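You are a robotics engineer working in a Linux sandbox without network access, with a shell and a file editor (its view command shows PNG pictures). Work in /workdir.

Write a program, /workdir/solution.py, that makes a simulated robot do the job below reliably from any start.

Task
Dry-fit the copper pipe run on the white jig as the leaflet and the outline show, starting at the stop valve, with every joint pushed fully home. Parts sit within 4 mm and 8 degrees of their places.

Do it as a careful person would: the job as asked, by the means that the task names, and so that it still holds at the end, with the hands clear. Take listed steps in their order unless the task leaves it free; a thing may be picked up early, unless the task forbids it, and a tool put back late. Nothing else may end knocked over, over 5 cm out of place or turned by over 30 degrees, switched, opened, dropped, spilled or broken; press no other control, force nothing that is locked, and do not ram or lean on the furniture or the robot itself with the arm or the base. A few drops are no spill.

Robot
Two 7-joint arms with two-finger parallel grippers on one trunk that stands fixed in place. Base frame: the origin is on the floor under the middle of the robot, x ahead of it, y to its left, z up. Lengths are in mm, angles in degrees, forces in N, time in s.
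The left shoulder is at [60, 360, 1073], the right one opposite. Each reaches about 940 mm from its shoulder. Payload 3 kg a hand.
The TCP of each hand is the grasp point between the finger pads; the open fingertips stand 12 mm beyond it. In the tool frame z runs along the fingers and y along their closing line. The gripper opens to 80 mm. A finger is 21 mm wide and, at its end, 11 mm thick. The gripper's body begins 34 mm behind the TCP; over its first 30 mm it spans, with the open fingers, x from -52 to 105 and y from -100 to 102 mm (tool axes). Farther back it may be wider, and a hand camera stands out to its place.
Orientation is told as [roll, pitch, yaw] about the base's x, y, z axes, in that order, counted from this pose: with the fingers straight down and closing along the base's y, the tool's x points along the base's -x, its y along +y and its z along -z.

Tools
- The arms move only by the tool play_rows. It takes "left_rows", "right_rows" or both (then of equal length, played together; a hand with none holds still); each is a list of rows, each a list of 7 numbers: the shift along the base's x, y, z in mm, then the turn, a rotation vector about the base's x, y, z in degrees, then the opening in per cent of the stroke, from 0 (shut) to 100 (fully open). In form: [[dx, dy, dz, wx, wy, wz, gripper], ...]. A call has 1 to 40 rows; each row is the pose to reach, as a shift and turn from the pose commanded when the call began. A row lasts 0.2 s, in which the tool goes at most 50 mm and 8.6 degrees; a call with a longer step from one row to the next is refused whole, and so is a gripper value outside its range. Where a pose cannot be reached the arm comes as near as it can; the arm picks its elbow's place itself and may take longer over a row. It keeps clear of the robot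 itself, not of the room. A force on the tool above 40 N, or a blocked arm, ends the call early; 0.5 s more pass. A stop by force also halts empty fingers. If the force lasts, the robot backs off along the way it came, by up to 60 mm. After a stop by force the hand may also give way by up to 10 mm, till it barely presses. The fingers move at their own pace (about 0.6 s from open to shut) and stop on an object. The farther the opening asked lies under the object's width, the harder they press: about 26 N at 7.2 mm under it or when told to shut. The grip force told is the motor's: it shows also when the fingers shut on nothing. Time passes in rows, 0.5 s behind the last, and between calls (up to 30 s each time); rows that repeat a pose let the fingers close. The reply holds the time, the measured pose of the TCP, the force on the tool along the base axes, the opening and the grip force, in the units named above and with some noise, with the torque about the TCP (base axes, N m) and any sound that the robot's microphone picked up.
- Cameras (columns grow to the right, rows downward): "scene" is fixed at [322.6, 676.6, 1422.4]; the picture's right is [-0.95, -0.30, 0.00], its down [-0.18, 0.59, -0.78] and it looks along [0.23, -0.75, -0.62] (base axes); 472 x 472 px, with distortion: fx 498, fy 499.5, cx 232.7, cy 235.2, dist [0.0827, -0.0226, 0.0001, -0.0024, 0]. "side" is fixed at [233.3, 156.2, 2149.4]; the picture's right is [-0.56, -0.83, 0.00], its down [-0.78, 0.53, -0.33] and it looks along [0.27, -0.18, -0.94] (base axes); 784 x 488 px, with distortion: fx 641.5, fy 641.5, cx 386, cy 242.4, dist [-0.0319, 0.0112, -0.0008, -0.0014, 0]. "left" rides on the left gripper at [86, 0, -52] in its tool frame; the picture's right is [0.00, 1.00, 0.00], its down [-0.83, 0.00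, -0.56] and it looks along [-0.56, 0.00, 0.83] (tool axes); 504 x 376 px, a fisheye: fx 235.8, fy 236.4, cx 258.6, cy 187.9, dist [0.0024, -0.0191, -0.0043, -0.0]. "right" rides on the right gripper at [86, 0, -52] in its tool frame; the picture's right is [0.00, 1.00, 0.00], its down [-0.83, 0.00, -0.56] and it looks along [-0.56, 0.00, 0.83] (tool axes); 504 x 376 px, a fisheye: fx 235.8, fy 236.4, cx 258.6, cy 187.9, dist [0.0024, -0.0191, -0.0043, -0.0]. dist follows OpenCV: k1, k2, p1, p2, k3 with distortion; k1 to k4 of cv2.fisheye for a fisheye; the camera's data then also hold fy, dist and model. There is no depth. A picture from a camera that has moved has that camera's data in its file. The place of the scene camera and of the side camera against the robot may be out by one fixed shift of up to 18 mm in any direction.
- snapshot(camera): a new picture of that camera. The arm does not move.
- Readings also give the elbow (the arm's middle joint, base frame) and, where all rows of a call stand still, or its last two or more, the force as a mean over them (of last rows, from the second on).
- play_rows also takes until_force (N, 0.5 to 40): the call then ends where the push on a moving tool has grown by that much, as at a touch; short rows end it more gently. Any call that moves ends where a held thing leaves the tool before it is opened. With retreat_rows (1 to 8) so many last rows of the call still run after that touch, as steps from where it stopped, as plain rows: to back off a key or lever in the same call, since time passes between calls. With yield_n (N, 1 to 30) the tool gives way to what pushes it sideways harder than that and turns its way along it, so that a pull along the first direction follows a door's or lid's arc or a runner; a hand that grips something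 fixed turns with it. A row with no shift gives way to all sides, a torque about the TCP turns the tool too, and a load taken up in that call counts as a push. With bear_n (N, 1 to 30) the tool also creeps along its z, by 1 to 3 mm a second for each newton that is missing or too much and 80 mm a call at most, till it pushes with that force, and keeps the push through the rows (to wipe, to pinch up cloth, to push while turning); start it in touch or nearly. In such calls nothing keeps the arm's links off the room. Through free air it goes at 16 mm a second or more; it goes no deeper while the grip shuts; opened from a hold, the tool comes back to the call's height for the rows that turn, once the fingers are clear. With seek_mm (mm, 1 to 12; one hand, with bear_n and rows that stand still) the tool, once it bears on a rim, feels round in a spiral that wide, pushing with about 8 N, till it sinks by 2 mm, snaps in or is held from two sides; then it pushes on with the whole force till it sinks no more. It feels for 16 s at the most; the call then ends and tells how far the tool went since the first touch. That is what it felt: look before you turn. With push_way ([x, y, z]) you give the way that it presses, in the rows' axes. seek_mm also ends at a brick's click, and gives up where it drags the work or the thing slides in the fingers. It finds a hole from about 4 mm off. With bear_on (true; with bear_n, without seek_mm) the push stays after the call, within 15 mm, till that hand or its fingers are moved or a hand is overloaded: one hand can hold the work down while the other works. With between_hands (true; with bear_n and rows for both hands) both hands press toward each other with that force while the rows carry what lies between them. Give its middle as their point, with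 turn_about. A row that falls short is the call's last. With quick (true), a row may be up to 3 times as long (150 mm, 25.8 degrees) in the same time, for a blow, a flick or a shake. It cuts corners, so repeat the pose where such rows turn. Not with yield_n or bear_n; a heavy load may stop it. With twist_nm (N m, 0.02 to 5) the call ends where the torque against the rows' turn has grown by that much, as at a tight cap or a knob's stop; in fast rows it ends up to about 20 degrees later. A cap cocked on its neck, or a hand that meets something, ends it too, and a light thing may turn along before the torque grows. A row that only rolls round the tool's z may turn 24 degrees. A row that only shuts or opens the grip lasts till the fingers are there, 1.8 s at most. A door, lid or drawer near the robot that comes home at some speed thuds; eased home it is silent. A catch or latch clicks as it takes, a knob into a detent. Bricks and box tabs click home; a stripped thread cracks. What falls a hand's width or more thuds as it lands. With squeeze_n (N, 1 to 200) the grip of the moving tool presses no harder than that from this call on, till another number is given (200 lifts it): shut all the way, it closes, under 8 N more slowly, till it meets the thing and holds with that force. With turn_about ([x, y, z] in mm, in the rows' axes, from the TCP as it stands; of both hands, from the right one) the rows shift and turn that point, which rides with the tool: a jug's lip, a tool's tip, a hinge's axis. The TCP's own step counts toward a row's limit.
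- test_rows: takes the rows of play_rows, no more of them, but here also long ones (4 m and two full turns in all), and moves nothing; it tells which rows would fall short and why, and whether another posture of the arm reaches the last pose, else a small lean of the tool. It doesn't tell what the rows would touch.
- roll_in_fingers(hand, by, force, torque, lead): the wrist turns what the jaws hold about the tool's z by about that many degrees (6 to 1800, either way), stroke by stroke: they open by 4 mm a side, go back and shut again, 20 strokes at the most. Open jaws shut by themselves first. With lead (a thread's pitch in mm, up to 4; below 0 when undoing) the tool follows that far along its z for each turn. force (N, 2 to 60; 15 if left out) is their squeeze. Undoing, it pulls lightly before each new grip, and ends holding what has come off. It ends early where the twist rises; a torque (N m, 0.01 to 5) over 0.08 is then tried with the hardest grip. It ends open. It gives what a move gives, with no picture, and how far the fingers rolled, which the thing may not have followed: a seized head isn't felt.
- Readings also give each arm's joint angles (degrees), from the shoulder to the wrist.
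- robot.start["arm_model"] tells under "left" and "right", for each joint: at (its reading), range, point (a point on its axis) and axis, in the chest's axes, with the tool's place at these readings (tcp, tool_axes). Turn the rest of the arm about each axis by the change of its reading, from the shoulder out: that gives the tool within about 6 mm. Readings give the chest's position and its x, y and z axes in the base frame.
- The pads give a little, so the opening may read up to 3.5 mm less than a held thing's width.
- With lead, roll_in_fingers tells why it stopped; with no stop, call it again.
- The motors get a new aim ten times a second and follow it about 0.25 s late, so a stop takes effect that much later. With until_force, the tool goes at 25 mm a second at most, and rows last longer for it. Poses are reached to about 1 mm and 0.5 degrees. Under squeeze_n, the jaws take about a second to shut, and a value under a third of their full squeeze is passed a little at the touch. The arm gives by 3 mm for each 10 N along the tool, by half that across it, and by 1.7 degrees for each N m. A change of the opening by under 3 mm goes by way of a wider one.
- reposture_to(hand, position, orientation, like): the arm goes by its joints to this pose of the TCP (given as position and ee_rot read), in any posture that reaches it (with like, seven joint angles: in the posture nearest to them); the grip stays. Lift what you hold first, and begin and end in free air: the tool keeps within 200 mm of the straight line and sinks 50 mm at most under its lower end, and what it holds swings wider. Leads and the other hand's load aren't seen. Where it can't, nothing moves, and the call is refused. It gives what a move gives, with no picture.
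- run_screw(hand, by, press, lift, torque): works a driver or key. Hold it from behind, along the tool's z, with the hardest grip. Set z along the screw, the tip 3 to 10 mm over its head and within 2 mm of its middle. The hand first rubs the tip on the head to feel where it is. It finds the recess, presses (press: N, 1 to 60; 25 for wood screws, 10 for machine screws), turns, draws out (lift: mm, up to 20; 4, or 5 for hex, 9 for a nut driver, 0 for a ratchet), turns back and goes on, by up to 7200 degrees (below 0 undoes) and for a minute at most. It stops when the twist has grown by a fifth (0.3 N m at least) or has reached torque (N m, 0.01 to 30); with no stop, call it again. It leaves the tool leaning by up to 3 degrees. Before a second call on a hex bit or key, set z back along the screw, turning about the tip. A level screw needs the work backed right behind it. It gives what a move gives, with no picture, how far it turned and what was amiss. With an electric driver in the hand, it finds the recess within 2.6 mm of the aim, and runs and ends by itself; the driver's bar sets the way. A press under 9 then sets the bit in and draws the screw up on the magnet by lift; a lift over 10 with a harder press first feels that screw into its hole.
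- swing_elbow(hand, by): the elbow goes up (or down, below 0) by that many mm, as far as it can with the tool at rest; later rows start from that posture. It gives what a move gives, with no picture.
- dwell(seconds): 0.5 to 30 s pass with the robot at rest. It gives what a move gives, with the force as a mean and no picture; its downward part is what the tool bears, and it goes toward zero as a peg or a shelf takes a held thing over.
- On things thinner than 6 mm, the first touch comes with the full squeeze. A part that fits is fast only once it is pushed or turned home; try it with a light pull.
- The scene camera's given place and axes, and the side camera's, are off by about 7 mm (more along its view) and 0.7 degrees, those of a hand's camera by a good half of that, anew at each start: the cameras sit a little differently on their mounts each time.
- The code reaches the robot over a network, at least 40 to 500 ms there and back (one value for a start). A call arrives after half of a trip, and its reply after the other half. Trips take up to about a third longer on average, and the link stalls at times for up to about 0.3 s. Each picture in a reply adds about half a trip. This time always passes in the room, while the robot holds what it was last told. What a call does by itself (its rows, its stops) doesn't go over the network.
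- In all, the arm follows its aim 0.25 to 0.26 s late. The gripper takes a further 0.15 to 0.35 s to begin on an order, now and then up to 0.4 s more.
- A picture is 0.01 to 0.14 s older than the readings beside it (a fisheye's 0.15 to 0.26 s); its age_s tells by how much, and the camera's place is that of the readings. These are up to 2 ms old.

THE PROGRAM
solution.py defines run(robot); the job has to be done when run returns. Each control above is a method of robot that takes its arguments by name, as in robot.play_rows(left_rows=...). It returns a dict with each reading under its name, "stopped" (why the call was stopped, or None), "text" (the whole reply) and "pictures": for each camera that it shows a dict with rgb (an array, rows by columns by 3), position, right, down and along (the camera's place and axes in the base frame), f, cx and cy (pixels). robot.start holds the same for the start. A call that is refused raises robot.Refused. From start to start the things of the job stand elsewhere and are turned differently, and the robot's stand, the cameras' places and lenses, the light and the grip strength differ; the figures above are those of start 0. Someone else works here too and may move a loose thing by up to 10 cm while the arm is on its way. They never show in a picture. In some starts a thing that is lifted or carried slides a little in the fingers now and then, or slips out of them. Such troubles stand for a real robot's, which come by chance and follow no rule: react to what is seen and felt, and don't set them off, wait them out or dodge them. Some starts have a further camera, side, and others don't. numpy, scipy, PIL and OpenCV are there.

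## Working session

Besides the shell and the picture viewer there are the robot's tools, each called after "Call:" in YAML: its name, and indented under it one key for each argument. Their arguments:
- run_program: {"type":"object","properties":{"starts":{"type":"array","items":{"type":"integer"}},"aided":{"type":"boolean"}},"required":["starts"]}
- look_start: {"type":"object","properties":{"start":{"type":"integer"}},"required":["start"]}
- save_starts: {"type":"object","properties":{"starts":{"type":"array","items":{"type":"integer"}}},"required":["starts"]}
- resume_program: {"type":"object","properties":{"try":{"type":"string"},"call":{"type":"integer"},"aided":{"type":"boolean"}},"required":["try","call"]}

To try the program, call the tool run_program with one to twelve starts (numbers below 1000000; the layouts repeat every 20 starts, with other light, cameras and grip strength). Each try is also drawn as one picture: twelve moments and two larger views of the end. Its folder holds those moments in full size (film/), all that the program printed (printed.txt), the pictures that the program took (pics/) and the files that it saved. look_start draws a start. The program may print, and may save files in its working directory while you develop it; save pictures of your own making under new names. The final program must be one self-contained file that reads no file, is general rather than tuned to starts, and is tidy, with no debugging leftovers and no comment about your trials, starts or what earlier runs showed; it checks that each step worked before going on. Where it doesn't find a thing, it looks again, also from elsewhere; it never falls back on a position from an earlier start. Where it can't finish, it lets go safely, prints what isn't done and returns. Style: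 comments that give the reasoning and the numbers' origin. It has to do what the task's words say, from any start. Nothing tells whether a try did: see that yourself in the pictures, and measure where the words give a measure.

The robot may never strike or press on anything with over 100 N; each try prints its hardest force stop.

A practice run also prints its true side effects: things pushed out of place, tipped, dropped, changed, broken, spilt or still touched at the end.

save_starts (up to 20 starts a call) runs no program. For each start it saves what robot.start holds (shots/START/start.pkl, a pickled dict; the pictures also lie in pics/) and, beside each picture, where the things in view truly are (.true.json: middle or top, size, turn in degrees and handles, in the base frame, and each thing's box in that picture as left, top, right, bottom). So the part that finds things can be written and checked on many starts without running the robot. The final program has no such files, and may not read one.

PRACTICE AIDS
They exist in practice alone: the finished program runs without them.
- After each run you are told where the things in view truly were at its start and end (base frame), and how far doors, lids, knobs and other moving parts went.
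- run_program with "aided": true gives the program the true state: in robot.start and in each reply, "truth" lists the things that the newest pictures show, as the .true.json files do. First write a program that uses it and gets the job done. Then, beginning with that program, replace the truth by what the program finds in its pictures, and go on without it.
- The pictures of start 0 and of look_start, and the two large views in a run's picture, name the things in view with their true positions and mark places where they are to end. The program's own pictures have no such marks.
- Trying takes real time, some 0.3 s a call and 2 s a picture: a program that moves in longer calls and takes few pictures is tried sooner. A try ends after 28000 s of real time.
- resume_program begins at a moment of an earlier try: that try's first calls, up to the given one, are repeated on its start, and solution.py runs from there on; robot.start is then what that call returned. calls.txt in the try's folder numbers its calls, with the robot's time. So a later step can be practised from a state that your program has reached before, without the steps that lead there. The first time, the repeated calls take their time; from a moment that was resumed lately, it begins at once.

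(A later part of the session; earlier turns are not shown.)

```bash
cd /workdir && sed -n 1180,1445p solution.py
```

```text
        """The place of a step's part on the outline."""
        step = STEPS[number]
        return self.jig @ level(step.x, step.y, AXIS, step.yaw)

    def saddle(self, number):
        """The middle of the saddle that a step's part lies in; None if it isn't a pipe."""
        step = STEPS[number]
        x, y, _ = min(SADDLES, key=lambda s: np.hypot(s[0] - step.x, s[1] - step.y))
        return carry(self.jig, (x, y, AXIS)) if step.kind.is_pipe else None

    def way(self, number):
        """The direction in which a step's part is pushed home."""
        return (self.jig @ level(0, 0, 0, STEPS[number].push))[:3, 0]

    def astray(self, number, point):
        """How far a placed part has carried the point from where the outline has it."""
        if number not in self.placed:
            return np.zeros(3)      # the valve is fixed
        return (carry(self.placed[number].T @ inv(self.drawn(number)), point) - point) * (1, 1, 0)

    def goal(self, number):
        """Where a step's part is at home, in line with the part that it joins."""
        step, drawn = STEPS[number], self.drawn(number)
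        mouth = drawn[:3, 3] + self.way(number) * (step.kind.nose - step.kind.depth)
        return shifted(drawn, self.astray(step.joins, mouth))

    def from_relay(self, part):
        return norm(part.middle() - carry(self.jig, (*RELAY, 0)))

    def strays(self, number):
        """The loose parts that have come to lie on the jig where a step's part has to go."""
        lane = carry(shifted(self.goal(number), -12 * self.way(number)), STEPS[number].kind.cloud)
        return [p for p in self.loose if self.from_relay(p) > 55 and p.T[2, 3] > self.jig[2, 3] + 5
                and cKDTree(lane).query(p.points())[0].min() < 25]

    def others(self, part):
        """The pieces of all coloured things near the part."""
        near = [p for p in self.parts() if p is not part and norm(p.middle() - part.middle()) < 190]
        return [piece for p in near for piece in p.pieces()] + [self.valve_socket]

    def obstacles(self, but=()):
        """Points on everything but those parts, each with the room (4th column) to leave to it."""
        clouds = [(self.fixed, .8)] + [(carry(p.T, p.kind.cloud), room) for parts, room in
                                       ((self.placed.values(), 1), (self.loose, 2.5))
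                                       for p in parts if p not in but]
        return np.vstack([np.c_[points, np.full(len(points), room)] for points, room in clouds])

    def clearance(self, T, gap, obstacles, slack=0):
        """The least spare room round the hand at T, with that slack; below 0 it would be too close."""
        boxes = hand_boxes(gap)
        corners = carry(T, boxes[:, CORNERS, range(3)].reshape(-1, 3))
        room = [(corners[:, 2] - self.ground(corners)).min() - 1.2]
        room += [((corners - point) @ normal).min() - 6 for point, normal, end in self.walls
                 if T[1, 3] > end - 130]
        if min(room) + slack >= 0:
            near = obstacles[(abs(obstacles[:, :2] - T[:2, 3]) < 130).all(1)]
            local = carry(inv(T), near[:, :3])[:, None]
            beyond = np.maximum(boxes[:, 0] - local, local - boxes[:, 1])
            apart = norm(np.maximum(beyond, 0), axis=2) + np.minimum(beyond.max(2), 0)  # < 0 inside
            room.append((apart.min(1) - near[:, 3]).min(initial=50))
        return min(room) + slack

    def cost(self, arm, T, gaps, obstacles, slack=0):
        """How unwelcome it is for that arm to stand at T, with the fingers at each of the gaps.

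        None if it can't. slack is how many mm of the margins may be used up.
        """
        strain = arm.strain(T, slack)
        # The wrist's housing and the forearm's end reach about 100 mm from the wrist's centre.
        # A hand that leans far twists the forearm, which then bulges out farther.
        bulge = 120 - 4 * slack + 3 * max(0, lean(T) - 35)
        if strain is None or any((arm.wrist(T)[0] - w.point) @ w.normal < bulge for w in self.walls):
            return None
        room = np.inf
        for gap in gaps:
            room = min(room, self.clearance(T, min(gap, 80), obstacles, slack))
            if room < 0:
                return None
        missed = sum(norm(T[:3, 3] - M[:3, 3]) < near and norm(turn_between(T, M)) < 15
                     for M, near in self.misses)
        return strain + .5 / (1 + room) + 2 * missed

    def inland(self, point):
        """The nearest place where a hand may turn freely, clear of wall, leaflet and valve."""
        point = np.array(point)
        for wall in [Wall(carry(self.jig, (0, 130, 0)), -self.jig[:3, 1]), *self.walls]:
            away = unit(wall.normal * (1, 1, 0))
            point += away * max(0, 140 - (point - wall.point) @ away)
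        return point


def resting_pose(site, part, views):
    """What a loose part really is and how it rests, by close views; and that fit's quality."""
    kind, others = part.kind, site.others(part)

    def merit(found):   # the outline of a small round part is much the same end for end
        mouth = np.clip(.1 * hollowness(views, kind, found[0]), -.2, .2) if kind.is_small else 0
        return found[1] * filling(views[0], kind, found[0]) ** .5 + mouth

    def flat(T, yaw=0, slide=0):
        dip = min(kind.dips, key=lambda d: abs(np.sin(np.radians(d)) + T[2, 0]))
        return site.lay(kind, carry(T, (slide, 0, 0))[:2], heading(T[:3, 0]) + yaw, dip)

    def slid(T, rise=2):
        return fit(kind, T, views, others, levelled(T), (10, 10, rise, .1, .1, 20), 7)

    def free(T):
        return fit(kind, T, views, others, T @ pose(kind.middle), lying(kind, 3), 5)

    starts = [flat(part.T, yaw) for yaw in (range(0, 360, 45) if kind.is_small else (0, -7, 7))]
    starts += [flat(part.T, 0, slide) for slide in (-9, 9) if kind.is_pipe]
    T, quality = max(map(slid, starts), key=merit)
    starts = [T] + [shifted(T, rise * UP) @ pose(turn=(roll, pitch, 0))
                    for rise, roll, pitch in TIPPED if quality < .65 and not (roll and kind.is_round)]
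    tipped, better = free(max(map(free, starts), key=lambda found: found[1])[0])
    if len(kind.dips) > 1:      # the free fit tells which of them it has
        T, quality = slid(flat(tipped))
    # A tee's or an elbow's tilt is seen to 3 degrees. A round part counts as tipped, or as
    # lying on something, only if that fits clearly better.
    if (better > quality + .08 or abs(flat(T)[2, 3] - T[2, 3]) > 3
            or not kind.is_round and norm(turn_between(flat(tipped), tipped)) > 5):
        T, quality = tipped, better
    else:
        T, _ = fit(kind, flat(T), views, others, flat(T), (3, 3, .1, .1, .1, 5), 2)
    if quality < .65 and not kind.is_round:
        T, quality = any_way_up(kind, (T, quality), views, others)
    if kind.is_small:   # standing on end it looks much the same, but shows no mouth at its side
        doubt = .06 * max(hollowness(views, kind, T), .5)
        T, quality = max([(T, quality), *(slid(S, .5) for S in site.stand(kind, T[:2, 3]))],
                         key=lambda found: found[1] - doubt * on_end(found[0]))
    # From afar, a gleam can hide a pipe's end or a tee's third socket.
    rivals = [(other, *fit(other, T @ move, views, others, T, lying(other, 1), 4))
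              for other, move in lookalikes(kind)]
    kind, T, quality = max([(kind, T, quality), *(r for r in rivals if r[2] > .5)],
                           key=lambda r: r[2] * sum(filling(view, *r[:2]) for view in views))
    return Part(kind, T), quality


# ------------------------------------------------------------------ choosing a grasp

# tool is the tool's pose in the part's frame.
Grasp = namedtuple("Grasp", "tool width cost covers")
SPARE = 11      # the fingers open this much wider than the part to come and go
START_GAP = 3.5     # between the two ends, before a push
PLAY = .5       # how far a pipe may lie aside in its saddle, which has 1 mm to spare each way


def grasps(kind):
    """Every grip of the part, from both sides, leaning in several ways.

    The pads are centred 3.4 mm beyond the TCP; shallower grips keep the tips off rails.
    """
    for grip in kind.grips:
        rolls = (0,) if kind.is_round or grip.square else (0, 8, -8)
        rises = (3.4, 5) if grip.square else (3.4, 5, 6.5, 8)
        for side, pitch, roll, rise in itertools.product((90, -90), (0, 10, -10, 20, -20, 28, -28),
                                                         rolls, rises):
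            tool = tool_pose((grip.x, grip.y, 0), grip.across + side, pitch, roll) @ pose((0, 0, -rise))
            # the camera sees what lies on its side of the fingers far better
            hidden = carry(inv(tool), kind.middle)[0] < -10
            yield Grasp(tool, grip.width, grip.cost + 1.5 * hidden + (rise - 3.4) / 3, grip.covers)


def pushers(point, way):
    """Costs and tool poses in which the shut fingers, going that way, touch the point.

    Their tips are 21 mm square and best reach 7 mm below it. They never lead, as they would
    lift the part. A finger's back is flat only near its tip, so it pushes upright and from higher up.
    """
    for yaw, pitch, roll, depth in itertools.product((0, 90, 180, 270), (0, 10, -10, 20, -20, 28, -28),
                                                     (0, 8, -8), (7, 3, -2.5)):
        tool = tool_pose(point, heading(way) + yaw, pitch, roll) @ pose((0, 0, depth - 12))
        side, back, lead = way @ tool[:3, :3]
        if lead < .02 and (abs(back) < .5 or lead > -.02 and depth < 0):
            # leaning over a sleeve of 12.5 mm radius, they touch it a little sooner
            sooner = (10.5 + 12.5) / np.hypot(side, back) - 12.5
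            yield lean(tool) / 15 + (7 - depth) / 10, shifted(tool, -way * sooner)


def likenesses(kind, T):
    """Poses that the part can't be told from T in: round ones may roll, pipes swap ends.

    Rolled by more than 16 degrees, the hand's body would come down on the parts beside.
    """
    rolls = (0, 7, -7, 11.5, -11.5, 16, -16) if kind.is_round else (0,)
    if kind is ADAPTOR:     # it has to end up resting on a flat of its hexagon
        rolls = (0, 8, -8)
    return [T @ level(0, 0, 0, yaw) @ pose(turn=(roll, 0, 0))
            for yaw in ((0, 180) if kind.is_pipe else (0,)) for roll in rolls]


def stance(site, arm, kind, T, grasp, obstacles, slack=0):
    """Cost and tool pose for taking or leaving a part at T with that grasp, or None."""
    gaps = grasp.width + SPARE, grasp.width
    tools = [S @ grasp.tool for S in likenesses(kind, T) if S[:3, 0] @ T[:3, 0] > 0]
    return cheapest((plus(site.cost(arm, tool, gaps, obstacles, slack), lean(tool) / 15), tool)
                    for tool in tools)


def approach(site, arm, number, held, width, obstacles, slack=0):
    """Cost and tool pose at home for pushing a step's part all the way in, or None.

    held is the tool's pose in the part's frame.
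    """
    kind, way, options = STEPS[number].kind, site.way(number), []
    for home in (S @ held for S in likenesses(kind, site.goal(number))):
        cost = 0
        for back, gaps in ((0, (width, width + 7)), (kind.depth + START_GAP + 1, [width]),
                           (kind.depth / 2, [width])):
            here = site.cost(arm, shifted(home, -way * back), gaps, obstacles, slack)
            if here is None:
                break
            cost = max(cost, here)
        else:
            options.append((cost + lean(home) / 10, home))
    return cheapest(options)


# ------------------------------------------------------------------ feeling for a joint

class Aim:
    """What is believed about where a joint's middle is, across the way of pushing and upward.

    The pictures and the grasp give it to about 0.5 mm, now and then to 1.3 mm. A joint takes
    an end that is within 0.7 mm, so an end that meets the rim rules out a disc of that size.
    """
    places = np.array(list(itertools.product(np.arange(-3, 3.1, .25), repeat=2)))
    catches = np.exp(-2 * norm(places[:, None] - places, axis=2) ** 2)

    def __init__(self, doubt=.5):
        off = norm(self.places - (0, -.2), axis=1) / doubt  # too low is harmless: the jig holds it up
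        self.belief = np.exp(-.5 * off ** 2) + .04 * np.exp(-.5 * (off / 2.6) ** 2)

    def best(self):
        return self.places[(self.catches @ self.belief).argmax()]

    def rule_out(self, aimed, met):
        self.belief *= np.clip((norm(self.places - met, axis=1) - .45) / .4, .05, 1)
        self.belief *= np.clip(norm(self.places - aimed, axis=1) / .6, .5, 1)

    def loosen(self):
        """After new pictures, what was felt before counts only half."""
        self.belief **= .5


# ------------------------------------------------------------------ the job

CARRY = 62      # the TCP's height over the jig on the way: the load just clears the other parts
TABLE_HEIGHT = 740      # only a first guess: the calibration measures the jig's height
# Views of the outline: target x and y, the hand's yaw, pitch and roll, distance. Turns show how
# a camera sits sideways, leans how far back it sits, targets far apart how the jig is turned.
CALIBRATION = [(-30, -100, 0, 20, 0, 260), (0, -210, 0, 0, 0, 190), (-50, -215, -45, 25, 0, 175),
               (-20, -110, -75, 15, 0, 200), (60, -110, 0, 20, 20, 175), (-70, -10, 0, 20, -20, 175),
               (20, 0, 45, 10, 0, 190), (-40, -30, 100, 20, 0, 200), (-40, -200, 90, 10, 0, 190)]
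# Pushing on a branch shoves the line that it comes from aside, by the 3 mm of play in the
# saddles, and can ease its joints. So before these steps, and at the end, fittings are pushed
# back: the fitting's step, the heading, and how far past the outline it may go. All of these
# pushes close the joints ahead of them, and the last ones are too short to lever on any other.
HOME = 5        # so far that it stops by itself
RIGHTING = {12: [(5, 0, 0), (11, 90, 0)],
            14: [(11, 90, 0), (7, 90, HOME), (7, 180, 0)],
            "end": [(7, 90, HOME), (13, -90, HOME), (11, 90, 0), (9, 0, HOME), (16, 0, HOME),
                    (7, 180, 0), (11, 180, 0)]}


def persist(action, attempts=3):
```

```bash
cd /workdir && sed -n 1445,1900p solution.py
```

```text
def persist(action, attempts=3):
    """Call action with the number of the attempt till it goes well."""
    for attempt in range(attempts - 1):
        with suppress(Trouble):
            return action(attempt)
    return action(attempts - 1)


class Fitter:
    def __init__(self, robot):
        self.robot = robot
        self.arms = [Arm(robot, side) for side in ("right", "left")]
        self.arm = None         # the one at work; the other one waits aside
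        self.site = None
        self.held = None        # the part in the hand
        self.grasp = None       # the tool's pose in that part's frame
        self.width = 0          # that part's width between the pads
        self.seated = set()     # the steps that were seen to be done
        self.focus = None       # where the part in question was last seen
        self.baulked = 0        # how many grips in a row have failed

    # ---- getting about

    def turning_place(self, point):
        """A place near the point where the hand has room to turn and lean any way.

        By the arm's lengths, it has the reach for that from 400 to 660 mm off the shoulder.
        """
        point = self.site.inland(point)
        out = (point - self.arm.shoulder) * (1, 1, 0)
        return self.site.inland(point + unit(out) * (np.clip(norm(out), 400, 660) - norm(out)))

    def travel(self, T):
        """To T by way of the carrying height; large turns are made where there is room."""
        arm, site = self.arm, self.site
        start, floor = arm.aim, site.jig[2, 3] + CARRY
        if self.held:   # a part that was taken askew hangs lower than the usual 23 mm
            load = carry(inv(self.grasp), self.held.kind.cloud)
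            floor += max(0, *(-(load @ S[2, :3]).min() - 23 for S in (start, T)))
        a, b = (np.r_[S[:2, 3], max(S[2, 3], floor)] for S in (start, T))
        turn = wrap(tool_yaw(T) - tool_yaw(start))
        # of the two ways round, take the one that stays within the last joint's range
        needed = (arm.wrist(T)[1] - arm.wrist(start)[1]
                  + heading(b - arm.shoulder) - heading(a - arm.shoulder))
        turn += 360 * round((needed - turn) / 360)
        stations = [(b, T, turn)]
        if abs(turn) > 12 or norm(b - a) > 130:
            # a load stays level on the way; an empty hand turns upright
            first, last = (S if self.held else tool_pose(a, tool_yaw(S)) for S in (start, T))
            places = [self.turning_place(point) for point in (a, b)]
            if self.held:
                # The table ends just in front of the jig, and a round part that falls there
                # rolls off. So a load is turned in one place, as far in as the jig's middle.
                far = max((self.turning_place((max(x, site.jig[0, 3] - 20), y, z)) for x, y, z in (a, b)),
                          key=lambda point: point[0])
                if all(arm.strain(shifted(S, far - S[:3, 3])) is not None for S in (start, T)):
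                    places = far, far
            stations = [(places[0], first, 0), (places[1], last, turn), (b, T, 0)]
        try:
            if a[2] - start[2, 3] > 2:
                arm.move(shifted(start, a - start[:3, 3]), still=0)
            for point, axes, spin in stations:
                station = shifted(axes, point - axes[:3, 3])
                if norm(point - arm.aim[:3, 3]) > 2 or norm(turn_between(arm.aim, station)) > 1:
                    arm.sweep(station, spin)
            if b[2] - T[2, 3] > 2:
                arm.move(T)
        except Trouble:
            if self.holding() or not self.held:     # a load that slips out says nothing about T
                site.misses.append((T, 70))
            raise

    def park(self):
        """Bring the arm at work back in front of its shoulder, out of the other one's way."""
        if self.arm:
            arm, top = self.arm, self.site.jig[2, 3]
            self.travel(tool_pose((*self.turning_place(arm.aim[:3, 3])[:2], top + 200)))
            # The left arm steps outward. The right one has the wall there, so it rises till
            # the other's wrist passes under it.
            front = arm.shoulder + (330, 0, 0)
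            x, y, _ = front + (0, 200, 0) if arm.outward > 0 else self.site.inland(front)
            arm.sweep(tool_pose((x, y, top + 280)))
            if arm.outward < 0:
                arm.sweep(tool_pose((x, y, top + 580)))
            self.arm = None

    def use(self, arm):
        if arm is not self.arm:
            self.park()
            self.arm, (x, y, _) = arm, self.site.inland(arm.aim[:3, 3] + (60, 0, 0))
            arm.sweep(tool_pose((x, y, self.site.jig[2, 3] + 280)))

    def viewpoint(self, arm, points, way, distance):
        """Cost and tool pose for a picture of all the points, from about the direction way."""
        site, target = self.site, (points.min(0) + points.max(0)) / 2
        obstacles, options = site.obstacles(), []
        inward = unit((site.inland(arm.shoulder + (400, 0, 0)) - target) * (1, 1, 0))
        if self.held:   # the hand must lean aside for the camera to see past its load
            rolls, load = (0, 25, -25), unit(carry(inv(self.grasp @ CAMERA), self.held.kind.cloud))
        else:
            rolls, load = (0,), -UP[None]
        for give in (0, .2, .4, .7, 1):
            eye = target + distance * unit(way + give * inward)
            for yaw, pitch, roll in itertools.product(range(-180, 180, 30), (0, 15, 30, -15), rolls):
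                T = tool_pose(eye, yaw, pitch, roll) @ inv(CAMERA)
                rays = unit((points - eye) @ T[:3, :3])
                # the picture is free from 11 degrees behind the camera to 52 toward the fingers
                ahead = np.degrees(np.arctan2(-rays[:, 0], rays[:, 2]))
                if (-11 < ahead.min() and ahead.max() < 52 and abs(rays[:, 1]).max() < .76
                        and (rays @ load.T).max() < .997 and T[2, 3] > site.jig[2, 3] + CARRY - 5):
                    cost = site.cost(arm, T, [self.width if self.held else 80], obstacles)
                    effort = (abs(pitch) + abs(roll)) / 40 + abs(wrap(yaw - tool_yaw(arm.aim))) / 60
                    options.append((plus(cost, effort, 8 * give), T))
            if give and cheapest(options):
                return cheapest(options)

    def look_at(self, points, way, distance):
        """A picture of the points, by the arm at work unless the other is much better placed."""
        options = [(found[0] + 4 * (arm is not self.arm), arm, found[1])
                   for arm in ([self.arm] if self.held else self.arms)
                   if (found := self.viewpoint(arm, points, way, distance))]
        if not options:
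            raise Trouble("no camera gets a view of the place")
        _, arm, T = cheapest(options)
        self.use(arm)
        if not self.held:
            arm.opening = 80    # the fingers leave the picture on the way
        self.travel(T)
        return arm.look(self.site.kit())

    def look_over(self, spot, way=UP):
        """Take stock of the loose parts round that spot."""
        spot = np.r_[spot[:2], self.site.jig[2, 3]]
        ring = spot + 130 * np.array([(1, 0, 0), (-1, 0, 0), (0, 1, 0), (0, -1, 0)])
        self.take_stock(self.look_at(ring, way, 290), spot)

    # ---- surveying

    def survey_jig(self, attempt):
        """Find the jig, and calibrate both hand cameras on its outline."""
        height, left = TABLE_HEIGHT + TABLE_TO_JIG, self.arms[1]
        score, jig = max((find_jig(View(data), height) for data in self.robot.start["pictures"].values()),
                         key=lambda found: found[0])
        if attempt:
            score = 0
            self.park()
        for y in (100, 250, -30):
            if score < .25:     # look again, from over the table; no wall is near the left arm
                left.sweep(tool_pose((480 + 50 * attempt, y, height + 320)))
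                score, jig = find_jig(left.look(), height)
        if score < .25:
            raise Trouble("the jig isn't in sight")
        self.site, self.arm = Site(jig), left
        shots, colours = [], ([], [])
        for k, arm in enumerate(self.arms):
            self.use(arm)
            for x, y, yaw, pitch, roll, distance in CALIBRATION:
                T = tool_pose(carry(self.site.jig, (x, y, 0)), -arm.outward * yaw, pitch, roll)
                T = T @ pose(-distance * LOOKS_ALONG) @ inv(CAMERA)
                for _ in range(5):
                    if arm.strain(T) is None:
                        T = shifted(T, 30 * unit((arm.shoulder - T[:3, 3]) * (1, 1, .3)))
                if arm.strain(T) is not None:
                    with suppress(Trouble):     # a picture from short of that pose serves as well
                        self.travel(T)
                view = arm.look()
                if not shots and (closer := find_jig(view, height))[0] > .25:
                    self.site = Site(closer[1])
                if found := locate(view, self.site.jig):
                    shots.append((k, view.reported, *found))
                    colour, seen = view.plan(view.data["rgb"], self.site.jig @ pose((*RELAY, 0)), 50, 4)
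                    colours[k].append(colour[seen].astype(float))
            if len(colours[k]) < 4:
                raise Trouble("the outline doesn't match the pictures")
        jig, mounts = calibrate(self.site.jig, shots)
        self.site = Site(jig)
        for arm, mount, colour in zip(self.arms, mounts, map(np.vstack, colours)):
            colour = colour[(colour.max(1) < 250) & (colour.min(1) > 60)]
            arm.mount, arm.white = mount, np.median(colour / colour[:, 1:2], 0)

    def survey_table(self, attempt):
        """Find the kit board with its parts, the wall at the table's end and the leaflet."""
        site = self.site
        table = site.jig @ pose((0, 0, -TABLE_TO_JIG))
        self.use(self.arms[0])
        target, leaflet = carry(table, (-20, PLATE[0][1] - 60 * attempt, 0)), []
        for height in (330, 290):   # first from the jig's end, then from over the board
            self.travel(tool_pose(site.inland(target + (-40, 0, height)), 0, 12) @ inv(CAMERA))
            view = self.arm.look()
            board, wall = find_board(view, table)
            leaflet += find_leaflet(view, table)
            # the first view shows more of the leaflet's foot, the second its end
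            ends = [found.end for found in leaflet]
            site.walls = [wall, *(found._replace(end=max(ends)) for found in leaflet[:1])]
            target = board[:3, 3]
        site.boards[1:] = [(board, -KIT, KIT)]
        self.arm.wall = wall
        view.board = site.kit()
        view.maps.clear()
        self.take_stock(view, target)
        site.add_rails()

    def take_stock(self, view, centre, half=200):
        """Replace what is known of the loose parts round centre by what the view shows."""
        site = self.site
        frame = level(*centre[:2], site.jig[2, 3] + AXIS)
        shown = [p for p in site.loose if abs(p.middle() - centre)[:2].max() < half - 40
                 and view.within(view.project(p.points())).all()]
        site.loose = [p for p in site.loose if p not in shown]
        hidden = site.valve + [piece for p in site.parts() for piece in p.pieces()]
        missing = site.missing()

        def rate(part):
            for _ in range(2):
                part.T, quality = fit(part.kind, part.T, [view], hidden, levelled(part.T),
                                      lying(part.kind, .5), 5)
            doubts = on_end(part.T) + site.disproved(part)
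            return quality * filling(view, part.kind, part.T) ** .5 - .08 * doubts

        # Most parts lie where they were, and an earlier close look is better than this one.
        found = []
        for part in shown:
            again = Part(part.kind, part.T)
            quality = rate(again)
            if abs(again.points() - part.points()).max() < 4:
                found.append((quality + .12, part))
        for kind, count in missing.items():
            for x, y, yaw in candidates(view, kind, frame, half, hidden, count + 4):
                # follow the line of sight to the height at which it would lie there
                point, eye = carry(frame, (x, y, 0)), view.place[:3, 3]
                point += (point - eye) * (site.ground(point) + kind.rest - point[2]) / (point - eye)[2]
                poses = [site.lay(kind, point[:2], yaw + extra) for extra in (0, 90, 180, 270)]
                for T in poses + site.stand(kind, point[:2]) if kind.is_small else poses[:1]:
                    part = Part(kind, T)
                    found.append((rate(part), part))
        # Best first, with a bonus for size: an elbow's shape is also found within a tee.
        taken = []
        for quality, part in sorted(found, key=lambda f: -f[0] - len(f[1].kind.cloud) ** .5 / 200):
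            core = carry(part.T, part.kind.cloud[::7] * .7 + part.kind.middle * .3)
            if quality > .4 and missing[part.kind] and all(
                    norm(core[:, None] - other, axis=2).min() > 4 for other in taken):
                missing[part.kind] -= 1
                taken.append(core)
                site.loose.append(part)
        # One that has tumbled doesn't show its shape from above, so a patch of its colour must do.
        for kind in (k for k in (TEE, ELBOW) if missing[k]):
            hidden = site.valve + [piece for p in site.parts() for piece in p.pieces()]
            for xy in patches(view, kind.colour, frame, half, hidden):
                part = Part(kind, frame @ pose((*xy, 0) - kind.middle))
                if site.missing()[kind] and site.on_table(part.middle()) and site.disproved(part) < 2:
                    site.loose.append(part)

    def search(self, kind):
        """The loose part of that kind to take next: the one nearest to the jig's free area.

        One that isn't accounted for may lie in the way, so the table is searched for it first.
        """
        site = self.site
        spots = [site.boards[1][0][:3, 3]]
        spots += [carry(site.jig, (x, y, 0)) for x, y in
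                  ((-20, -150), (0, 80), (60, -330), (-80, -560), (90, -560), (-200, -200), (0, 300))]
        for way, spot in itertools.product((UP, unit(UP + (0, .5, 0))), spots):
            if site.missing()[kind]:
                with suppress(Trouble):     # some spots are out of reach
                    self.look_over(spot, way)
        if found := cheapest((site.from_relay(p), p) for p in site.loose if p.kind is kind):
            return found[1]
        raise Lost(f"no {kind.name} is to be seen")

    def measure(self, part):
        """Two close pictures from opposite sides give a loose part's full pose.

        They are taken along a fitting, so that one of them looks into its mouth.
        """
        kind, site = part.kind, self.site
        for _ in range(2):
            side = levelled(part.T)[:3, int(kind.is_pipe)]
            if side @ ((self.arm.tool @ CAMERA)[:3, 3] - part.middle()) < 0:
                side = -side
            views = [self.look_at(part.points(1.2), unit(UP + sign * .55 * side), 160)
                     for sign in (1, -1)]
            found, quality = resting_pose(site, part, views)
            if found.kind is kind and quality < .5:
                site.ghosts.append(Part(kind, part.T))
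                raise Trouble(f"the {kind.name} isn't where it was")
            part.kind, part.T = found.kind, found.T
            if found.kind is not kind:
                raise Trouble(f"what looked like a {kind.name} is a {found.kind.name}")
            if not kind.is_small or on_end(part.T) or abs(side @ part.T[:3, 0]) > .7:
                break

    # ---- handling

    def plan(self, part, number):
        """Arm, grasp, tool pose at the part, and where to lay it down if it needs a new grip; or None."""
        site, kind = self.site, part.kind
        obstacles = site.obstacles(but=[part])
        every = sorted(grasps(kind), key=lambda g: g.cost)

        @cache
        def joining(k, arm, slack):
            tool, width, _, covers = every[k]
            return not covers and approach(site, arm, number, tool, width, obstacles, slack)

        def direct(T, slack, enough=0):
            """The best way to take the part from T straight to its joint."""
            best = None
            for (k, grasp), arm in itertools.product(enumerate(every), self.arms):
                if best and (grasp.cost > best[0] or best[0] < enough):
                    break
                if join := joining(k, arm, min(slack, 1)):
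                    cost = grasp.cost + join[0] + .5 * (arm is not self.arm)
                    if not best or cost < best[0]:
                        if take := stance(site, arm, kind, T, grasp, obstacles, slack):
                            best = cheapest([best or [None], (cost + take[0], arm, grasp, take[1], None)])
            return best

        def by_relay(slack):
            """The best way to lay the part down so that it can go straight on from there."""
            takes = [(grasp.cost + take[0], arm, grasp, take[1]) for grasp in every for arm in self.arms
                     if (take := stance(site, arm, kind, part.T, grasp, obstacles, slack))]
            options = []
            for spot in self.free_spots(part):
                if part.relays and spot[:3, 0] @ part.T[:3, 0] > .8:
                    continue    # turned as it is now, it was no good
                for cost, arm, grasp, tool in sorted(takes, key=lambda t: t[0])[:12]:
                    if leave := stance(site, arm, kind, spot, grasp, obstacles, slack):
                        if onward := direct(spot, slack, enough=3):
                            cost = .3 * (cost + leave[0]) + onward[0] + 3
                            options.append((cost, arm, grasp, tool, leave[1]))
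                        break
            return cheapest(options)

        # In a tight spot the margins may shrink by up to 2 mm, as the fingers go down by feel.
        # That is better than laying a part down twice: an elbow tips over its beads each time.
        for slack in (0, 1, 2) if part.relays else ():
            if best := direct(part.T, slack):
                return best[1:]
        for slack in (0, 1, 2):
            best = direct(part.T, slack)
            if not best or best[0] > 7:
                best = cheapest(filter(None, (best, by_relay(slack))))
            if best:
                return best[1:]

    def free_spots(self, part):
        """Poses on the jig's free area in which the part could be laid down, clear of other parts."""
        def room(xy):
            return min([15] + [norm(p.middle()[:2] - xy) - p.kind.nose - part.kind.nose
                               for p in self.site.loose if p is not part])

        xy = max((carry(self.site.jig, (RELAY[0], RELAY[1] + y, 0))[:2] for y in (0, 45, -45)), key=room)
        return [self.site.lay(part.kind, xy, yaw) for yaw in range(0, 360, 45)]

    def take(self, part, tool, width, sink=0):
        """Bring the fingers down to that pose, by feel up to sink mm farther, and shut them on the part."""
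        arm, down = self.arm, tool[:3, 2]
        arm.opening = min(width + SPARE, 80)
        arm.settle(shifted(tool, -30 * down), within=.6, tries=2)
        blocked = arm.feel(29 * down, 7, pace=3)
        if not blocked:
            arm.settle(tool, within=.5, tries=2)
            if sink:
                arm.creep(shifted(tool, sink * down), down, 2)
                tool = arm.tool
            arm.shut()
        # the pads give by up to 3.5 mm, and a round part is narrower above its middle
        if blocked or not (-6 if sink else -4.5) < arm.width - width < 2.5:
            self.site.misses.append((tool, 2))
            self.baulked += 1
            found = "met something beside" if blocked else f"shut to {arm.width:.0f} mm on"
            arm.release(width + SPARE)
            raise Trouble(f"the fingers {found} the {part.kind.name}")
        self.site.loose.remove(part)
        self.held, self.grasp, self.width, self.baulked = part, inv(part.T) @ tool, width, 0

    def point_down(self, arm, tool):
        """Bring the shut fingers down to that pose, by feel, for a push."""
        self.use(arm)
        arm.opening = 0
        self.travel(tool @ pose((0, 0, -45)))
        arm.settle(tool @ pose((0, 0, -30)), within=.6, tries=2)
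        if arm.feel(tool[:3, 2] * 30, 7, pace=3):
            self.site.misses.append((tool, 2))
            arm.release(0)
            raise Trouble("the fingers met something on their way down")

    def pick(self, part, number, arm, grasp, tool):
        kind, site = part.kind, self.site
        self.use(arm)
        arm.opening = 80
        self.travel(tool @ pose((0, 0, -55)))
        # a last look: it may have been moved in the meantime
        view = arm.look(site.kit())
        T, quality = fit(kind, part.T, [view], site.others(part), part.T, (3, 3, .1, .1, .1, 3), 4)
        shift = T[:3, 3] - part.T[:3, 3]
        if quality < .45 or norm(shift) > 3:
            raise Trouble(f"the {kind.name} isn't where it was")
        if kind.is_round and kind is not ADAPTOR:   # it has no top side, so any roll is as good
            part.T = tool @ inv(grasp.tool)
        part.T = shifted(part.T, shift / 2)
        self.take(part, shifted(tool, shift / 2), grasp.width)
        off, way = part.T[:3, 3] - site.goal(number)[:3, 3], site.way(number)
        if norm(off) < kind.depth + 4:      # left from an earlier try, it may be in the joint
            arm.feel(-way * (kind.depth + 5 + off @ way), 12)
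        arm.move(shifted(arm.aim, 20 * UP), pace=8, still=0)

    def holding(self):
        """Whether there is still something between the pads."""
        return self.held is not None and self.arm.width > self.width - 6

    def check_hold(self, near, suspect):
        """See how the part sits in the fingers, close to that pose but against a plain ground.

        Returns whether it has slid. Unless that is suspected already, the picture must clearly say so.
        """
        arm, part, site = self.arm, self.held, self.site
        kind, obstacles = part.kind, site.obstacles()
        tree = cKDTree(obstacles[:, :3])

        def clutter(T):
            eye, cloud = (T @ CAMERA)[:3, 3], carry(T @ inv(self.grasp), kind.cloud[::5])
            behind = eye + (cloud - eye) * np.arange(1.2, 3, .04)[:, None, None]
            return (tree.query(behind, distance_upper_bound=6)[0] < 6).any(0).mean()

        places = [shifted(near, (x, y, 10)) for x, y in itertools.product((0, -35, 35, -65), (0, -35, 35))]
        place = cheapest((plus(site.cost(arm, T, [self.width], obstacles + (0, 0, 0, 3)), 8 * clutter(T),
                               norm(T[:3, 3] - near[:3, 3]) / 80), T) for T in places)
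        self.travel(place[1] if place else near)
        view = arm.look(site.kit())
        if not self.holding():
            raise Trouble(f"the {kind.name} has left the fingers")
        part.T = arm.tool @ inv(self.grasp)
        others, rolls = site.others(part), not kind.is_round
        # The pads fix it across the fingers; it can slide and swing between them.
        starts = [arm.tool @ pose((0, 0, slide), (0, swing, 0)) @ inv(self.grasp)
                  for slide, swing in ((0, 0), (0, -9), (0, 9), (7, 0))]
        spread = 4, .4, 4, 3 * rolls, 6, .5 if kind.is_pipe else 3
        fits = [fit(kind, T, [view], others, arm.tool, spread, 6) for T in starts]
        T, quality = max(fits, key=lambda f: f[1] + .05 * (f is fits[0]))
        # Only a shift across the line of sight is seen well enough to tell a slip by.
        before, after = (carry(S, kind.cloud) - view.place[:3, 3] for S in (part.T, T))
        moved = norm(np.cross(unit(before), after), axis=1).max()
        if quality < .45 or kind.is_small and moved > 8:    # a third of its length: it has swung round
            raise Trouble(f"the {kind.name} doesn't sit in the fingers as it was taken")
        close, fair = fit(kind, part.T, [view], others, arm.tool, (.7, .4, .4, .5 * rolls, .5, .5), 2)
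        slid = moved > 2.5 and quality > fair + (-.03 if suspect else .08)
        if slid:
            print(f"The {kind.name} has slid by {moved:.0f} mm in the fingers.")
        T = fit(kind, T, [view], others, arm.tool, spread, 2)[0] if slid else close
        self.grasp = inv(T) @ arm.tool
        return slid

    def let_go(self, number=None):
        """Open the hand; number is the step whose joint the part is in."""
        part, self.held, arm = self.held, None, self.arm
```

```bash
cd /workdir && sed -n 1900,2320p solution.py
```

```text
        part, self.held, arm = self.held, None, self.arm
        part.T = arm.tool @ inv(self.grasp)
        self.focus = part.middle()
        if number:
            self.site.placed[number] = part
            arm.open_to(self.width + 7)
            arm.move(shifted(arm.aim, -1.5 * self.site.way(number)), still=0)   # off the saddle
        else:
            self.site.loose.append(part)
        arm.release(self.width + 7)

    def lay_down(self, tool):
        """Lower the held part at that tool pose till it touches, and let go."""
        arm, part = self.arm, self.held
        self.travel(shifted(tool, 35 * UP))
        if not self.holding():
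            raise Trouble(f"the {part.kind.name} has left the fingers")
        if not arm.feel(-25 * UP, 4, pace=3) and not arm.feel(-16 * UP, 3, pace=.8):
            raise Trouble(f"the {part.kind.name} found no ground")
        self.let_go()
        part.relays += 1

    def topple(self, part):
        """Lay a part that stands on end on its side, by turning the hand through 75 degrees.

        The hand can lean 50 degrees away from its camera and 25 toward it. So leaning, the
        fingertips clear the ground if the pads' middle is 15.5 mm over it.
        """
        site, width = self.site, part.kind.girth
        obstacles, options = site.obstacles(but=[part]), []
        places = [np.r_[T[:2, 3], site.ground(T[:3, 3]) + 15.5] for T in (part.T, self.free_spots(part)[0])]
        for arm in self.arms:
            take, leave = (cheapest((site.cost(arm, T, (width, width + SPARE), obstacles, .5), T)
                                    for yaw in range(0, 360, 15)
                                    for T in [tool_pose(xyz, yaw, pitch) @ pose((0, 0, -3.4))])
                           for xyz, pitch in zip(places, (50, -25)))
            if take and leave:
                options.append((take[0] + leave[0], arm, take[1], leave[1]))
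        if not options:
            return self.lift_out(part)
        _, arm, take, leave = cheapest(options)
        self.use(arm)
        self.travel(take @ pose((0, 0, -55)))
        self.take(part, take, width)
        arm.move(shifted(arm.aim, 20 * UP), pace=8, still=0)
        self.lay_down(leave)

    def shove(self, part):
        """Slide a pipe along the edge of the jig or the board till an end stands out to be gripped.

        In the gap between the two, the fingers don't get down to its middle. Shut, they skim
        2.7 mm over the board and meet the top 5 mm of its end. Returns whether there is a way.
        """
        site, kind, middle, axis = self.site, part.kind, part.T[:3, 3], part.T[:3, 0]
        obstacles, options = site.obstacles(but=[part]), []
        height = site.jig[2, 3] - TABLE_TO_JIG + TABLE_TO_KIT + 2.7 + 12

        def needed(way):
            """How far it has to go that way, with 15 mm to spare; None if something is in the way."""
            for far in range(15, 330, 15):
                end = middle + way * (far + kind.nose - 9)
                if site.ground(end) > end[2] or norm(obstacles[:, :3] - end, axis=1).min() < 10:
                    return None
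                grips = [tool_pose(end + 3.4 * UP, heading(way) + yaw) for yaw in (0, 180)]
                if any(site.cost(arm, T, [22 + SPARE], obstacles) for arm in self.arms for T in grips):
                    return far + 15

        for (frame, *_), side in itertools.product(site.boards, (0, 90, 180, 270)):
            way = (frame @ level(0, 0, 0, side))[:3, 0]
            if abs(way @ axis) > .9 and (far := needed(way)):
                x, y, _ = middle - np.sign(way @ axis) * kind.nose * axis - 18 * way
                for arm, yaw in itertools.product(self.arms, (0, 90, 180, 270)):
                    start = tool_pose((x, y, height), heading(way) + yaw)
                    costs = [site.cost(arm, shifted(start, way * s), [0], obstacles)
                             for s in np.linspace(0, far, 9)]
                    options.append((plus(far / 10, *costs), arm, start, way * far))
        if not cheapest(options):
            return False
        _, arm, start, shift = cheapest(options)
        self.point_down(arm, start)
        arm.feel(shift, 6, pace=3)
        part.T = shifted(part.T, (arm.tool - start)[:3, 3])
        self.focus, self.baulked = part.middle(), 0
        arm.move(shifted(arm.aim, -4 * unit(shift)), still=0)
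        arm.release(0)
        return True

    def lift_out(self, part):
        """Move a part that no usual grip gets at to the jig's free area, with the very fingertips."""
        site, kind, self.baulked = self.site, part.kind, 0
        if kind.is_round and on_end(part.T):
            middle = part.T[:3, 3] + UP * (kind.nose - 9) * (kind is not ADAPTOR)
            grips = [(level(*middle, yaw), kind.girth, 0) for yaw in range(0, 180, 30)]
        else:
            grips = [Grip(x, 0, 90, 22, abs(x) / 15) for x in (0, -15, 15)] if kind.is_pipe else kind.grips
            grips = [(part.T @ level(g.x, g.y, 0, g.across), g.width, g.cost) for g in grips
                     if not (g.square and part.tumbled())]
        if part.tumbled():      # over its lower beads, the part itself is in the way
            top = max(frame[2, 3] for frame, *_ in grips)
            grips = [grip for grip in grips if grip[0][2, 3] > top - 12]
        obstacles, options = site.obstacles(but=[part]), []
        for arm, (frame, width, cost), side in itertools.product(self.arms, grips, (0, 180)):
            yaw = heading(frame[:3, 1]) + side
            tools = [tool_pose(frame[:3, 3] + rise * UP, yaw) for rise in (18, 14, 10)]
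            costs = [site.cost(arm, T, (width, width + SPARE), obstacles, 1) for T in tools]
            options.append((plus(costs[0], cost, 2 * costs.count(None)), arm, tools[0], width))
        if not cheapest(options):
            raise Trouble(f"the fingers don't get round the {kind.name}")
        _, arm, tool, width = cheapest(options)
        self.use(arm)
        self.travel(tool @ pose((0, 0, -45)))
        self.take(part, tool, width, sink=10)
        arm.move(shifted(arm.aim, 20 * UP), pace=3, still=0)
        self.put_aside()

    def leaning_down(self, xy):
        """The tool pose in which a part that is held too far askew to be laid flat touches the jig.

        The hand leans toward laying it flat. From 27 degrees on, a tee or an elbow falls on its
        side, the way that the hand leans: better not toward the table's edge.
        """
        site, arm, kind = self.site, self.arm, self.held.kind
        obstacles, options = site.obstacles(), []
        turns = itertools.product(range(-180, 180, 30), (0, 20, -20), (0, 16, -16, 24, -24, 32, -32))
        for T in [arm.tool, *(tool_pose((0, 0, 0), *turn) for turn in turns)]:
            S = T @ inv(self.grasp)
            hanging = carry(S, kind.cloud)
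            T = shifted(T, np.r_[xy - hanging.mean(0)[:2], site.jig[2, 3] - hanging[:, 2].min()])
            askew = abs(S[2, 0]) if kind.is_round else 1 - abs(S[2, 2])
            cost = site.cost(arm, T, (self.width, self.width + SPARE), obstacles, 1)
            effort = lean(T) / 15 + norm(turn_between(arm.tool, T)) / 90
            options.append((plus(cost, 20 * askew, effort, 4 * max(0, T[0, 2])), T))
        return (cheapest(options) or options[0])[1]

    def put_aside(self):
        """Empty the hand, onto the jig's free area."""
        if self.holding():
            site, part = self.site, self.held
            grasp, obstacles = Grasp(self.grasp, self.width, 0, False), site.obstacles()
            spots = self.free_spots(part)
            places = [stance(site, self.arm, part.kind, T, grasp, obstacles) for T in spots]
            if any(places):
                return self.lay_down(cheapest(filter(None, places))[1])
            self.lay_down(self.leaning_down(spots[0][:2, 3]))
        elif self.held:
            self.focus, self.held = self.arm.tool[:3, 3], None  # it has fallen about here

    # ---- joining

    def insert(self, number):
        """Bring the held part in front of its joint, feel for the joint and push the part in."""
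        site, part, aim = self.site, self.held, Aim()
        for tries in (1, 3, 5, 7):
            if self.check_hold(shifted(self.entry(number), 35 * UP), suspect=tries > 3):
                aim = Aim(doubt=.9)
            if self.enter(number, aim, tries):
                return self.let_go(number)
            self.arm.move(shifted(self.arm.aim, 35 * UP), pace=10, still=0)
            if STEPS[number].joins in site.placed:      # pushes on its rim may have shifted it
                self.inspect(STEPS[number].joins)
            aim.loosen()
        raise Trouble(f"the {part.kind.name} didn't find its joint")

    def entry(self, number):
        """The tool pose with the held part just short of its joint."""
        site, kind = self.site, self.held.kind
        found = approach(site, self.arm, number, self.grasp, self.width, site.obstacles(), slack=1.5)
        if not found:
            raise Trouble(f"as it sits in the fingers, the {kind.name} can't be brought home")
        return shifted(found[1], -site.way(number) * (kind.depth + START_GAP))

    def enter(self, number, aim, tries):
        """Try that many places for the joint, and push home at the first that takes the end."""
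        arm, kind, site = self.arm, self.held.kind, self.site
        start, way = self.entry(number), site.way(number)
        axes = np.array([way, np.cross(UP, way), UP])
        nose = carry(inv(start), site.goal(number)[:3, 3] + way * (kind.nose - kind.depth - START_GAP))
        saddle = site.saddle(number)

        def aimed(place):
            """The tool's pose with the nose at that place. A pipe swings about its saddle for it."""
            T = shifted(start, place @ axes[1:])
            if saddle is None:
                return T
            tip = carry(T, nose)
            ahead, aside, _ = axes @ (tip - saddle) + (START_GAP, 0, 0)
            swing = heading((ahead, aside - np.clip(aside, -PLAY, PLAY)))
            dip = heading((ahead, max(0, -place[1] - .25)))
            return pose(tip, swing * UP + dip * axes[1]) @ pose(-tip) @ T

        self.travel(shifted(start, 40 * UP))
        arm.settle(shifted(aimed(aim.best() * (1, 0)), 18 * UP), nose, .5)
        if arm.feel(-17.5 * UP, 5, pace=1.5):
            early = arm.tool[2, 3] - start[2, 3]
            if early > 3:
                return False
            start = shifted(start, (early + .5) * UP)   # saddle and jig are a sure measure of height

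        def progress():     # along the way, across it and upward, from where the ends meet
            return axes @ (carry(arm.tool, nose) - carry(start, nose)) - (START_GAP, 0, 0)

        def push(depth, force):
            """Push on to that depth, easing off sideways at each stop, as long as that gains ground."""
            reached = max(progress()[0], 0)
            while arm.feel(way * (depth - progress()[0]), force) and progress()[0] > reached + .7:
                reached = progress()[0]
                arm.play([arm.aim])
                sideways = (axes @ (arm.force - rest))[1:] @ axes[1:]
                if norm(sideways) > 2:      # the arm gives by 0.15 to 0.3 mm for each N
                    arm.play([shifted(arm.aim, .15 * sideways)], still=0)

        for _ in range(tries):
            place = aim.best()
            arm.settle(aimed(place), nose, .3, 2)
            if not self.holding():
                raise Trouble(f"the {kind.name} has left the fingers")
            rest = arm.force
            with suppress(Trouble):     # however a push ends, what counts is how far it got
                push(7, 5)
                if progress()[0] > 5:   # more than the run's play can give
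                    swing = turn_between(aimed(place), start)
                    if norm(swing) > .5:    # back in line, which draws the fitting along
                        arm.play(arm.line(pose(saddle, swing) @ pose(-saddle) @ arm.aim, .5))
                    push(kind.depth + 4, 8)
            if progress()[0] > 5:
                arm.relax(way)
                return True
            aim.rule_out(place, progress()[1:])
            arm.move(shifted(arm.aim, -way * (progress()[0] + START_GAP)), still=0)
        return False

    def inspect(self, number):
        """Look at a placed part and the fitting before it. Returns how far it stands from home.

        Once both ends of a pipe are in, only the distance of the fittings tells of its joints.
        """
        site, part, way = self.site, self.site.placed[number], self.site.way(number)
        before = next((n for n in upstream(number) if not STEPS[n].kind.is_pipe), None)
        pair = [site.placed[n] for n in (before, number) if n]
        spread, drawn = (5, 5, .3, .5, .5, 3), site.drawn(number)
        for slant in (0, .45):      # from a second place, the gleams and the exposure are different
            view = self.look_at(np.vstack([p.points() for p in pair]), unit(UP - (slant, 0, 0)), 185)
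            if self.held:
                view.hand += [carry(self.arm.tool @ inv(self.grasp), p) for p in self.held.kind.pieces]
            if before:
                other = pair[0]
                T, quality = fit(other.kind, other.T, [view], site.others(other), other.T, spread, 4)
                if quality < .4:
                    continue
                other.T = T
            home = shifted(drawn, way * (site.astray(before, drawn[:3, 3]) @ way))
            fits = [fit(part.kind, T, [view], site.others(part), T, spread, 4)
                    for T in (shifted(home, -way * back) for back in (0, 6, 13))]
            T, quality = max(fits, key=lambda f: f[1] + .05 * (f is fits[0]))
            off = home[:3, 3] - T[:3, 3]
            gap = off @ way
            if (quality > .45 and -4.5 < gap < part.kind.depth - 1 and norm(off - gap * way) < 6
                    and norm(turn_between(drawn, T)) < 10):
                part.T = T
                return gap
        self.give_up(number)
        raise Trouble(f"the {part.kind.name} isn't seen in its joint")

    def give_up(self, number):
        """Count a placed part as loose again, unless others hang on it."""
        site = self.site
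        if not any(STEPS[n].joins == number for n in site.placed):
            self.seated.discard(number)
            site.loose.append(site.placed.pop(number))
            self.focus = site.loose[-1].middle()

    def press(self, number, toward, past, force=4):
        """Push a placed part in that heading with the shut fingers, to past mm beyond the outline.

        It stops earlier at that force. The joints hold by less than 1 N, so parts that spring
        back from a push fly out of them: the push is light, and is eased off slowly.
        """
        site, kind, drawn = self.site, STEPS[number].kind, self.site.drawn(number)
        way, origin = (site.jig @ level(0, 0, 0, toward))[:3, 0], drawn[:3, 3]
        on_an_end = kind.is_round or kind is TEE and toward == STEPS[number].push
        back = origin - way * (kind.nose if on_an_end else 12.5)
        if kind is ELBOW:   # on the other socket's sleeve, as the round knee would slip aside
            back = back + 10 * (drawn[:3, 0] + drawn[:3, 1] - way)
        lag = max(0, -site.astray(number, origin) @ way) + 7    # it may have moved since it was seen
        everything, others = site.obstacles() + (0, 0, 0, 1.5), site.obstacles(but=site.placed.values())
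        options = []
        for arm, (cost, touch) in itertools.product(self.arms, pushers(back, way)):
            cost += 3 * (arm is not self.arm) + abs(wrap(tool_yaw(touch) - tool_yaw(arm.aim))) / 180
            if not options or cost < cheapest(options)[0]:
                cost = plus(cost, site.cost(arm, shifted(touch, -way * lag), [0], everything),
                            site.cost(arm, shifted(touch, way * min(past, 2)), [0], others))
                options += [(cost, arm, touch)] * (cost is not None)
        if not options:
            raise Trouble(f"the fingers don't get behind the {kind.name}")
        _, arm, touch = cheapest(options)
        self.point_down(arm, shifted(touch, -way * lag))
        arm.creep(shifted(touch, way * past), way, force)
        arm.move(shifted(arm.aim, -way * (3 + force / 3)), pace=.25, still=0)
        arm.release(0)

    def set_right(self, when, nudges=True):
        """Do the pushes that are due before that step; without nudges, only those that close joints."""
        for number, toward, past in RIGHTING.get(when, []):
            if number in self.site.placed and (past == HOME or nudges):
                with suppress(Trouble):     # the look that follows tells what is left to do
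                    self.press(number, toward, past, 4 if past == HOME else 2)

    # ---- the sequence

    def fit_part(self, number):
        """Bring one part from wherever it lies into its joint."""
        kind, site = STEPS[number].kind, self.site
        for _ in range(5):      # more than one round only if a part has to be laid down on the way
            wanted = self.search(kind)
            part = next((p for p in site.strays(number) if p is not wanted), wanted)
            self.focus = part.middle()
            self.measure(part)
            if part is not wanted or part.tumbled():
                self.lift_out(part)
            elif self.baulked < 2 and on_end(part.T):
                self.topple(part)
            elif self.baulked < 2 and (choice := self.plan(part, number)):
                arm, grasp, tool, relay = choice
                self.pick(part, number, arm, grasp, tool)
                if relay is None:
                    return self.insert(number)
                self.lay_down(relay)
                continue
            elif not (kind.is_pipe and part.T[2, 3] < site.jig[2, 3] + 3 and self.shove(part)):
                self.lift_out(part)
            self.look_over(self.focus)      # after so rough a move it may lie anyhow
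        raise Trouble(f"no grip takes the {kind.name} to its place")

    def seat(self, number):
        """Push till the joint looks shut, or nearly so and a push gains nothing more."""
        gap = self.inspect(number)
        for force in (4, 7, 10):
            if gap < .7:
                return
            self.press(number, STEPS[number].push, HOME, force)
            before, gap = gap, self.inspect(number)
            if before - .7 < gap < 2:
                return
        if gap > 4:     # a smaller gap is left to the pushes of later steps and the last check
            self.give_up(number)
            raise Trouble(f"the {STEPS[number].kind.name} won't go home")

    def do_step(self, number, again):
        """One step of the leaflet; again says that an earlier try at it went wrong."""
        site, joins = self.site, STEPS[number].joins
        if again:
            self.arm.untwist()
            self.put_aside()
            self.look_over(self.focus)
        if number not in site.placed:
            self.set_right(number)
            if joins in site.placed and (again or number in RIGHTING or joins != number - 1):
                if self.inspect(joins) > 3:
                    self.seat(line_end(joins) if line_end(joins) in site.placed else joins)
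            self.fit_part(number)
        self.seat(number)

    def assemble(self):
        """Always work on the first step that isn't known to be done."""
        troubles, again = Counter(), False
        while waiting := [n for n in STEPS if n not in self.seated]:
            number = waiting[0]
            try:
                self.do_step(number, again)
                self.seated.add(number)
                again = False
            except Trouble as trouble:
                print(f"Step {number}: {trouble}.")
                troubles[number] += 1
                again = True
                if troubles[number] > 9:
                    raise

    def fault(self, number):
        """A fitting's gap and its distance from the outline, as a share of what may be left.

        The pictures are good to about 1 mm. A bad reading is taken again, as a few are far out.
        """
        worst = np.inf
        for _ in range(2):
            if worst > 1 and number in self.site.placed:
                with suppress(Trouble):
                    gap = self.inspect(number)
                    off = norm(self.site.astray(number, self.site.drawn(number)[:3, 3]))
                    worst = min(worst, max(gap / 1.5, off / 3.3))
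        return worst

    def finish(self):
        """Later pushes can ease earlier joints and shift the run: push it all together, and check it."""
        for nudges in (True, True, False):
            self.set_right("end", nudges)
            faults = {n: self.fault(n) for n, step in STEPS.items() if not step.kind.is_pipe}
            if max(faults.values()) <= 1 or len(self.site.placed) < len(STEPS):
                break
        self.seated -= {n for n, fault in faults.items() if fault > 1.3}

    def run(self):
        try:
            persist(self.survey_jig)
            persist(self.survey_table)
            for _ in range(3):
                if len(self.seated) < len(STEPS):
                    self.assemble()
                    self.finish()
        except (Trouble, Lost) as trouble:
            print(f"Stopped: {trouble}.")
            with suppress(Trouble):
                self.put_aside()
        with suppress(Trouble):
            persist(lambda _: self.park())
        missing = [f"{n} ({step.kind.name})" for n, step in STEPS.items() if n not in self.seated]
        print("Not done: step " + ", ".join(missing) if missing else "The run is fitted and checked.")


def run(robot):
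    Fitter(robot).run()
```

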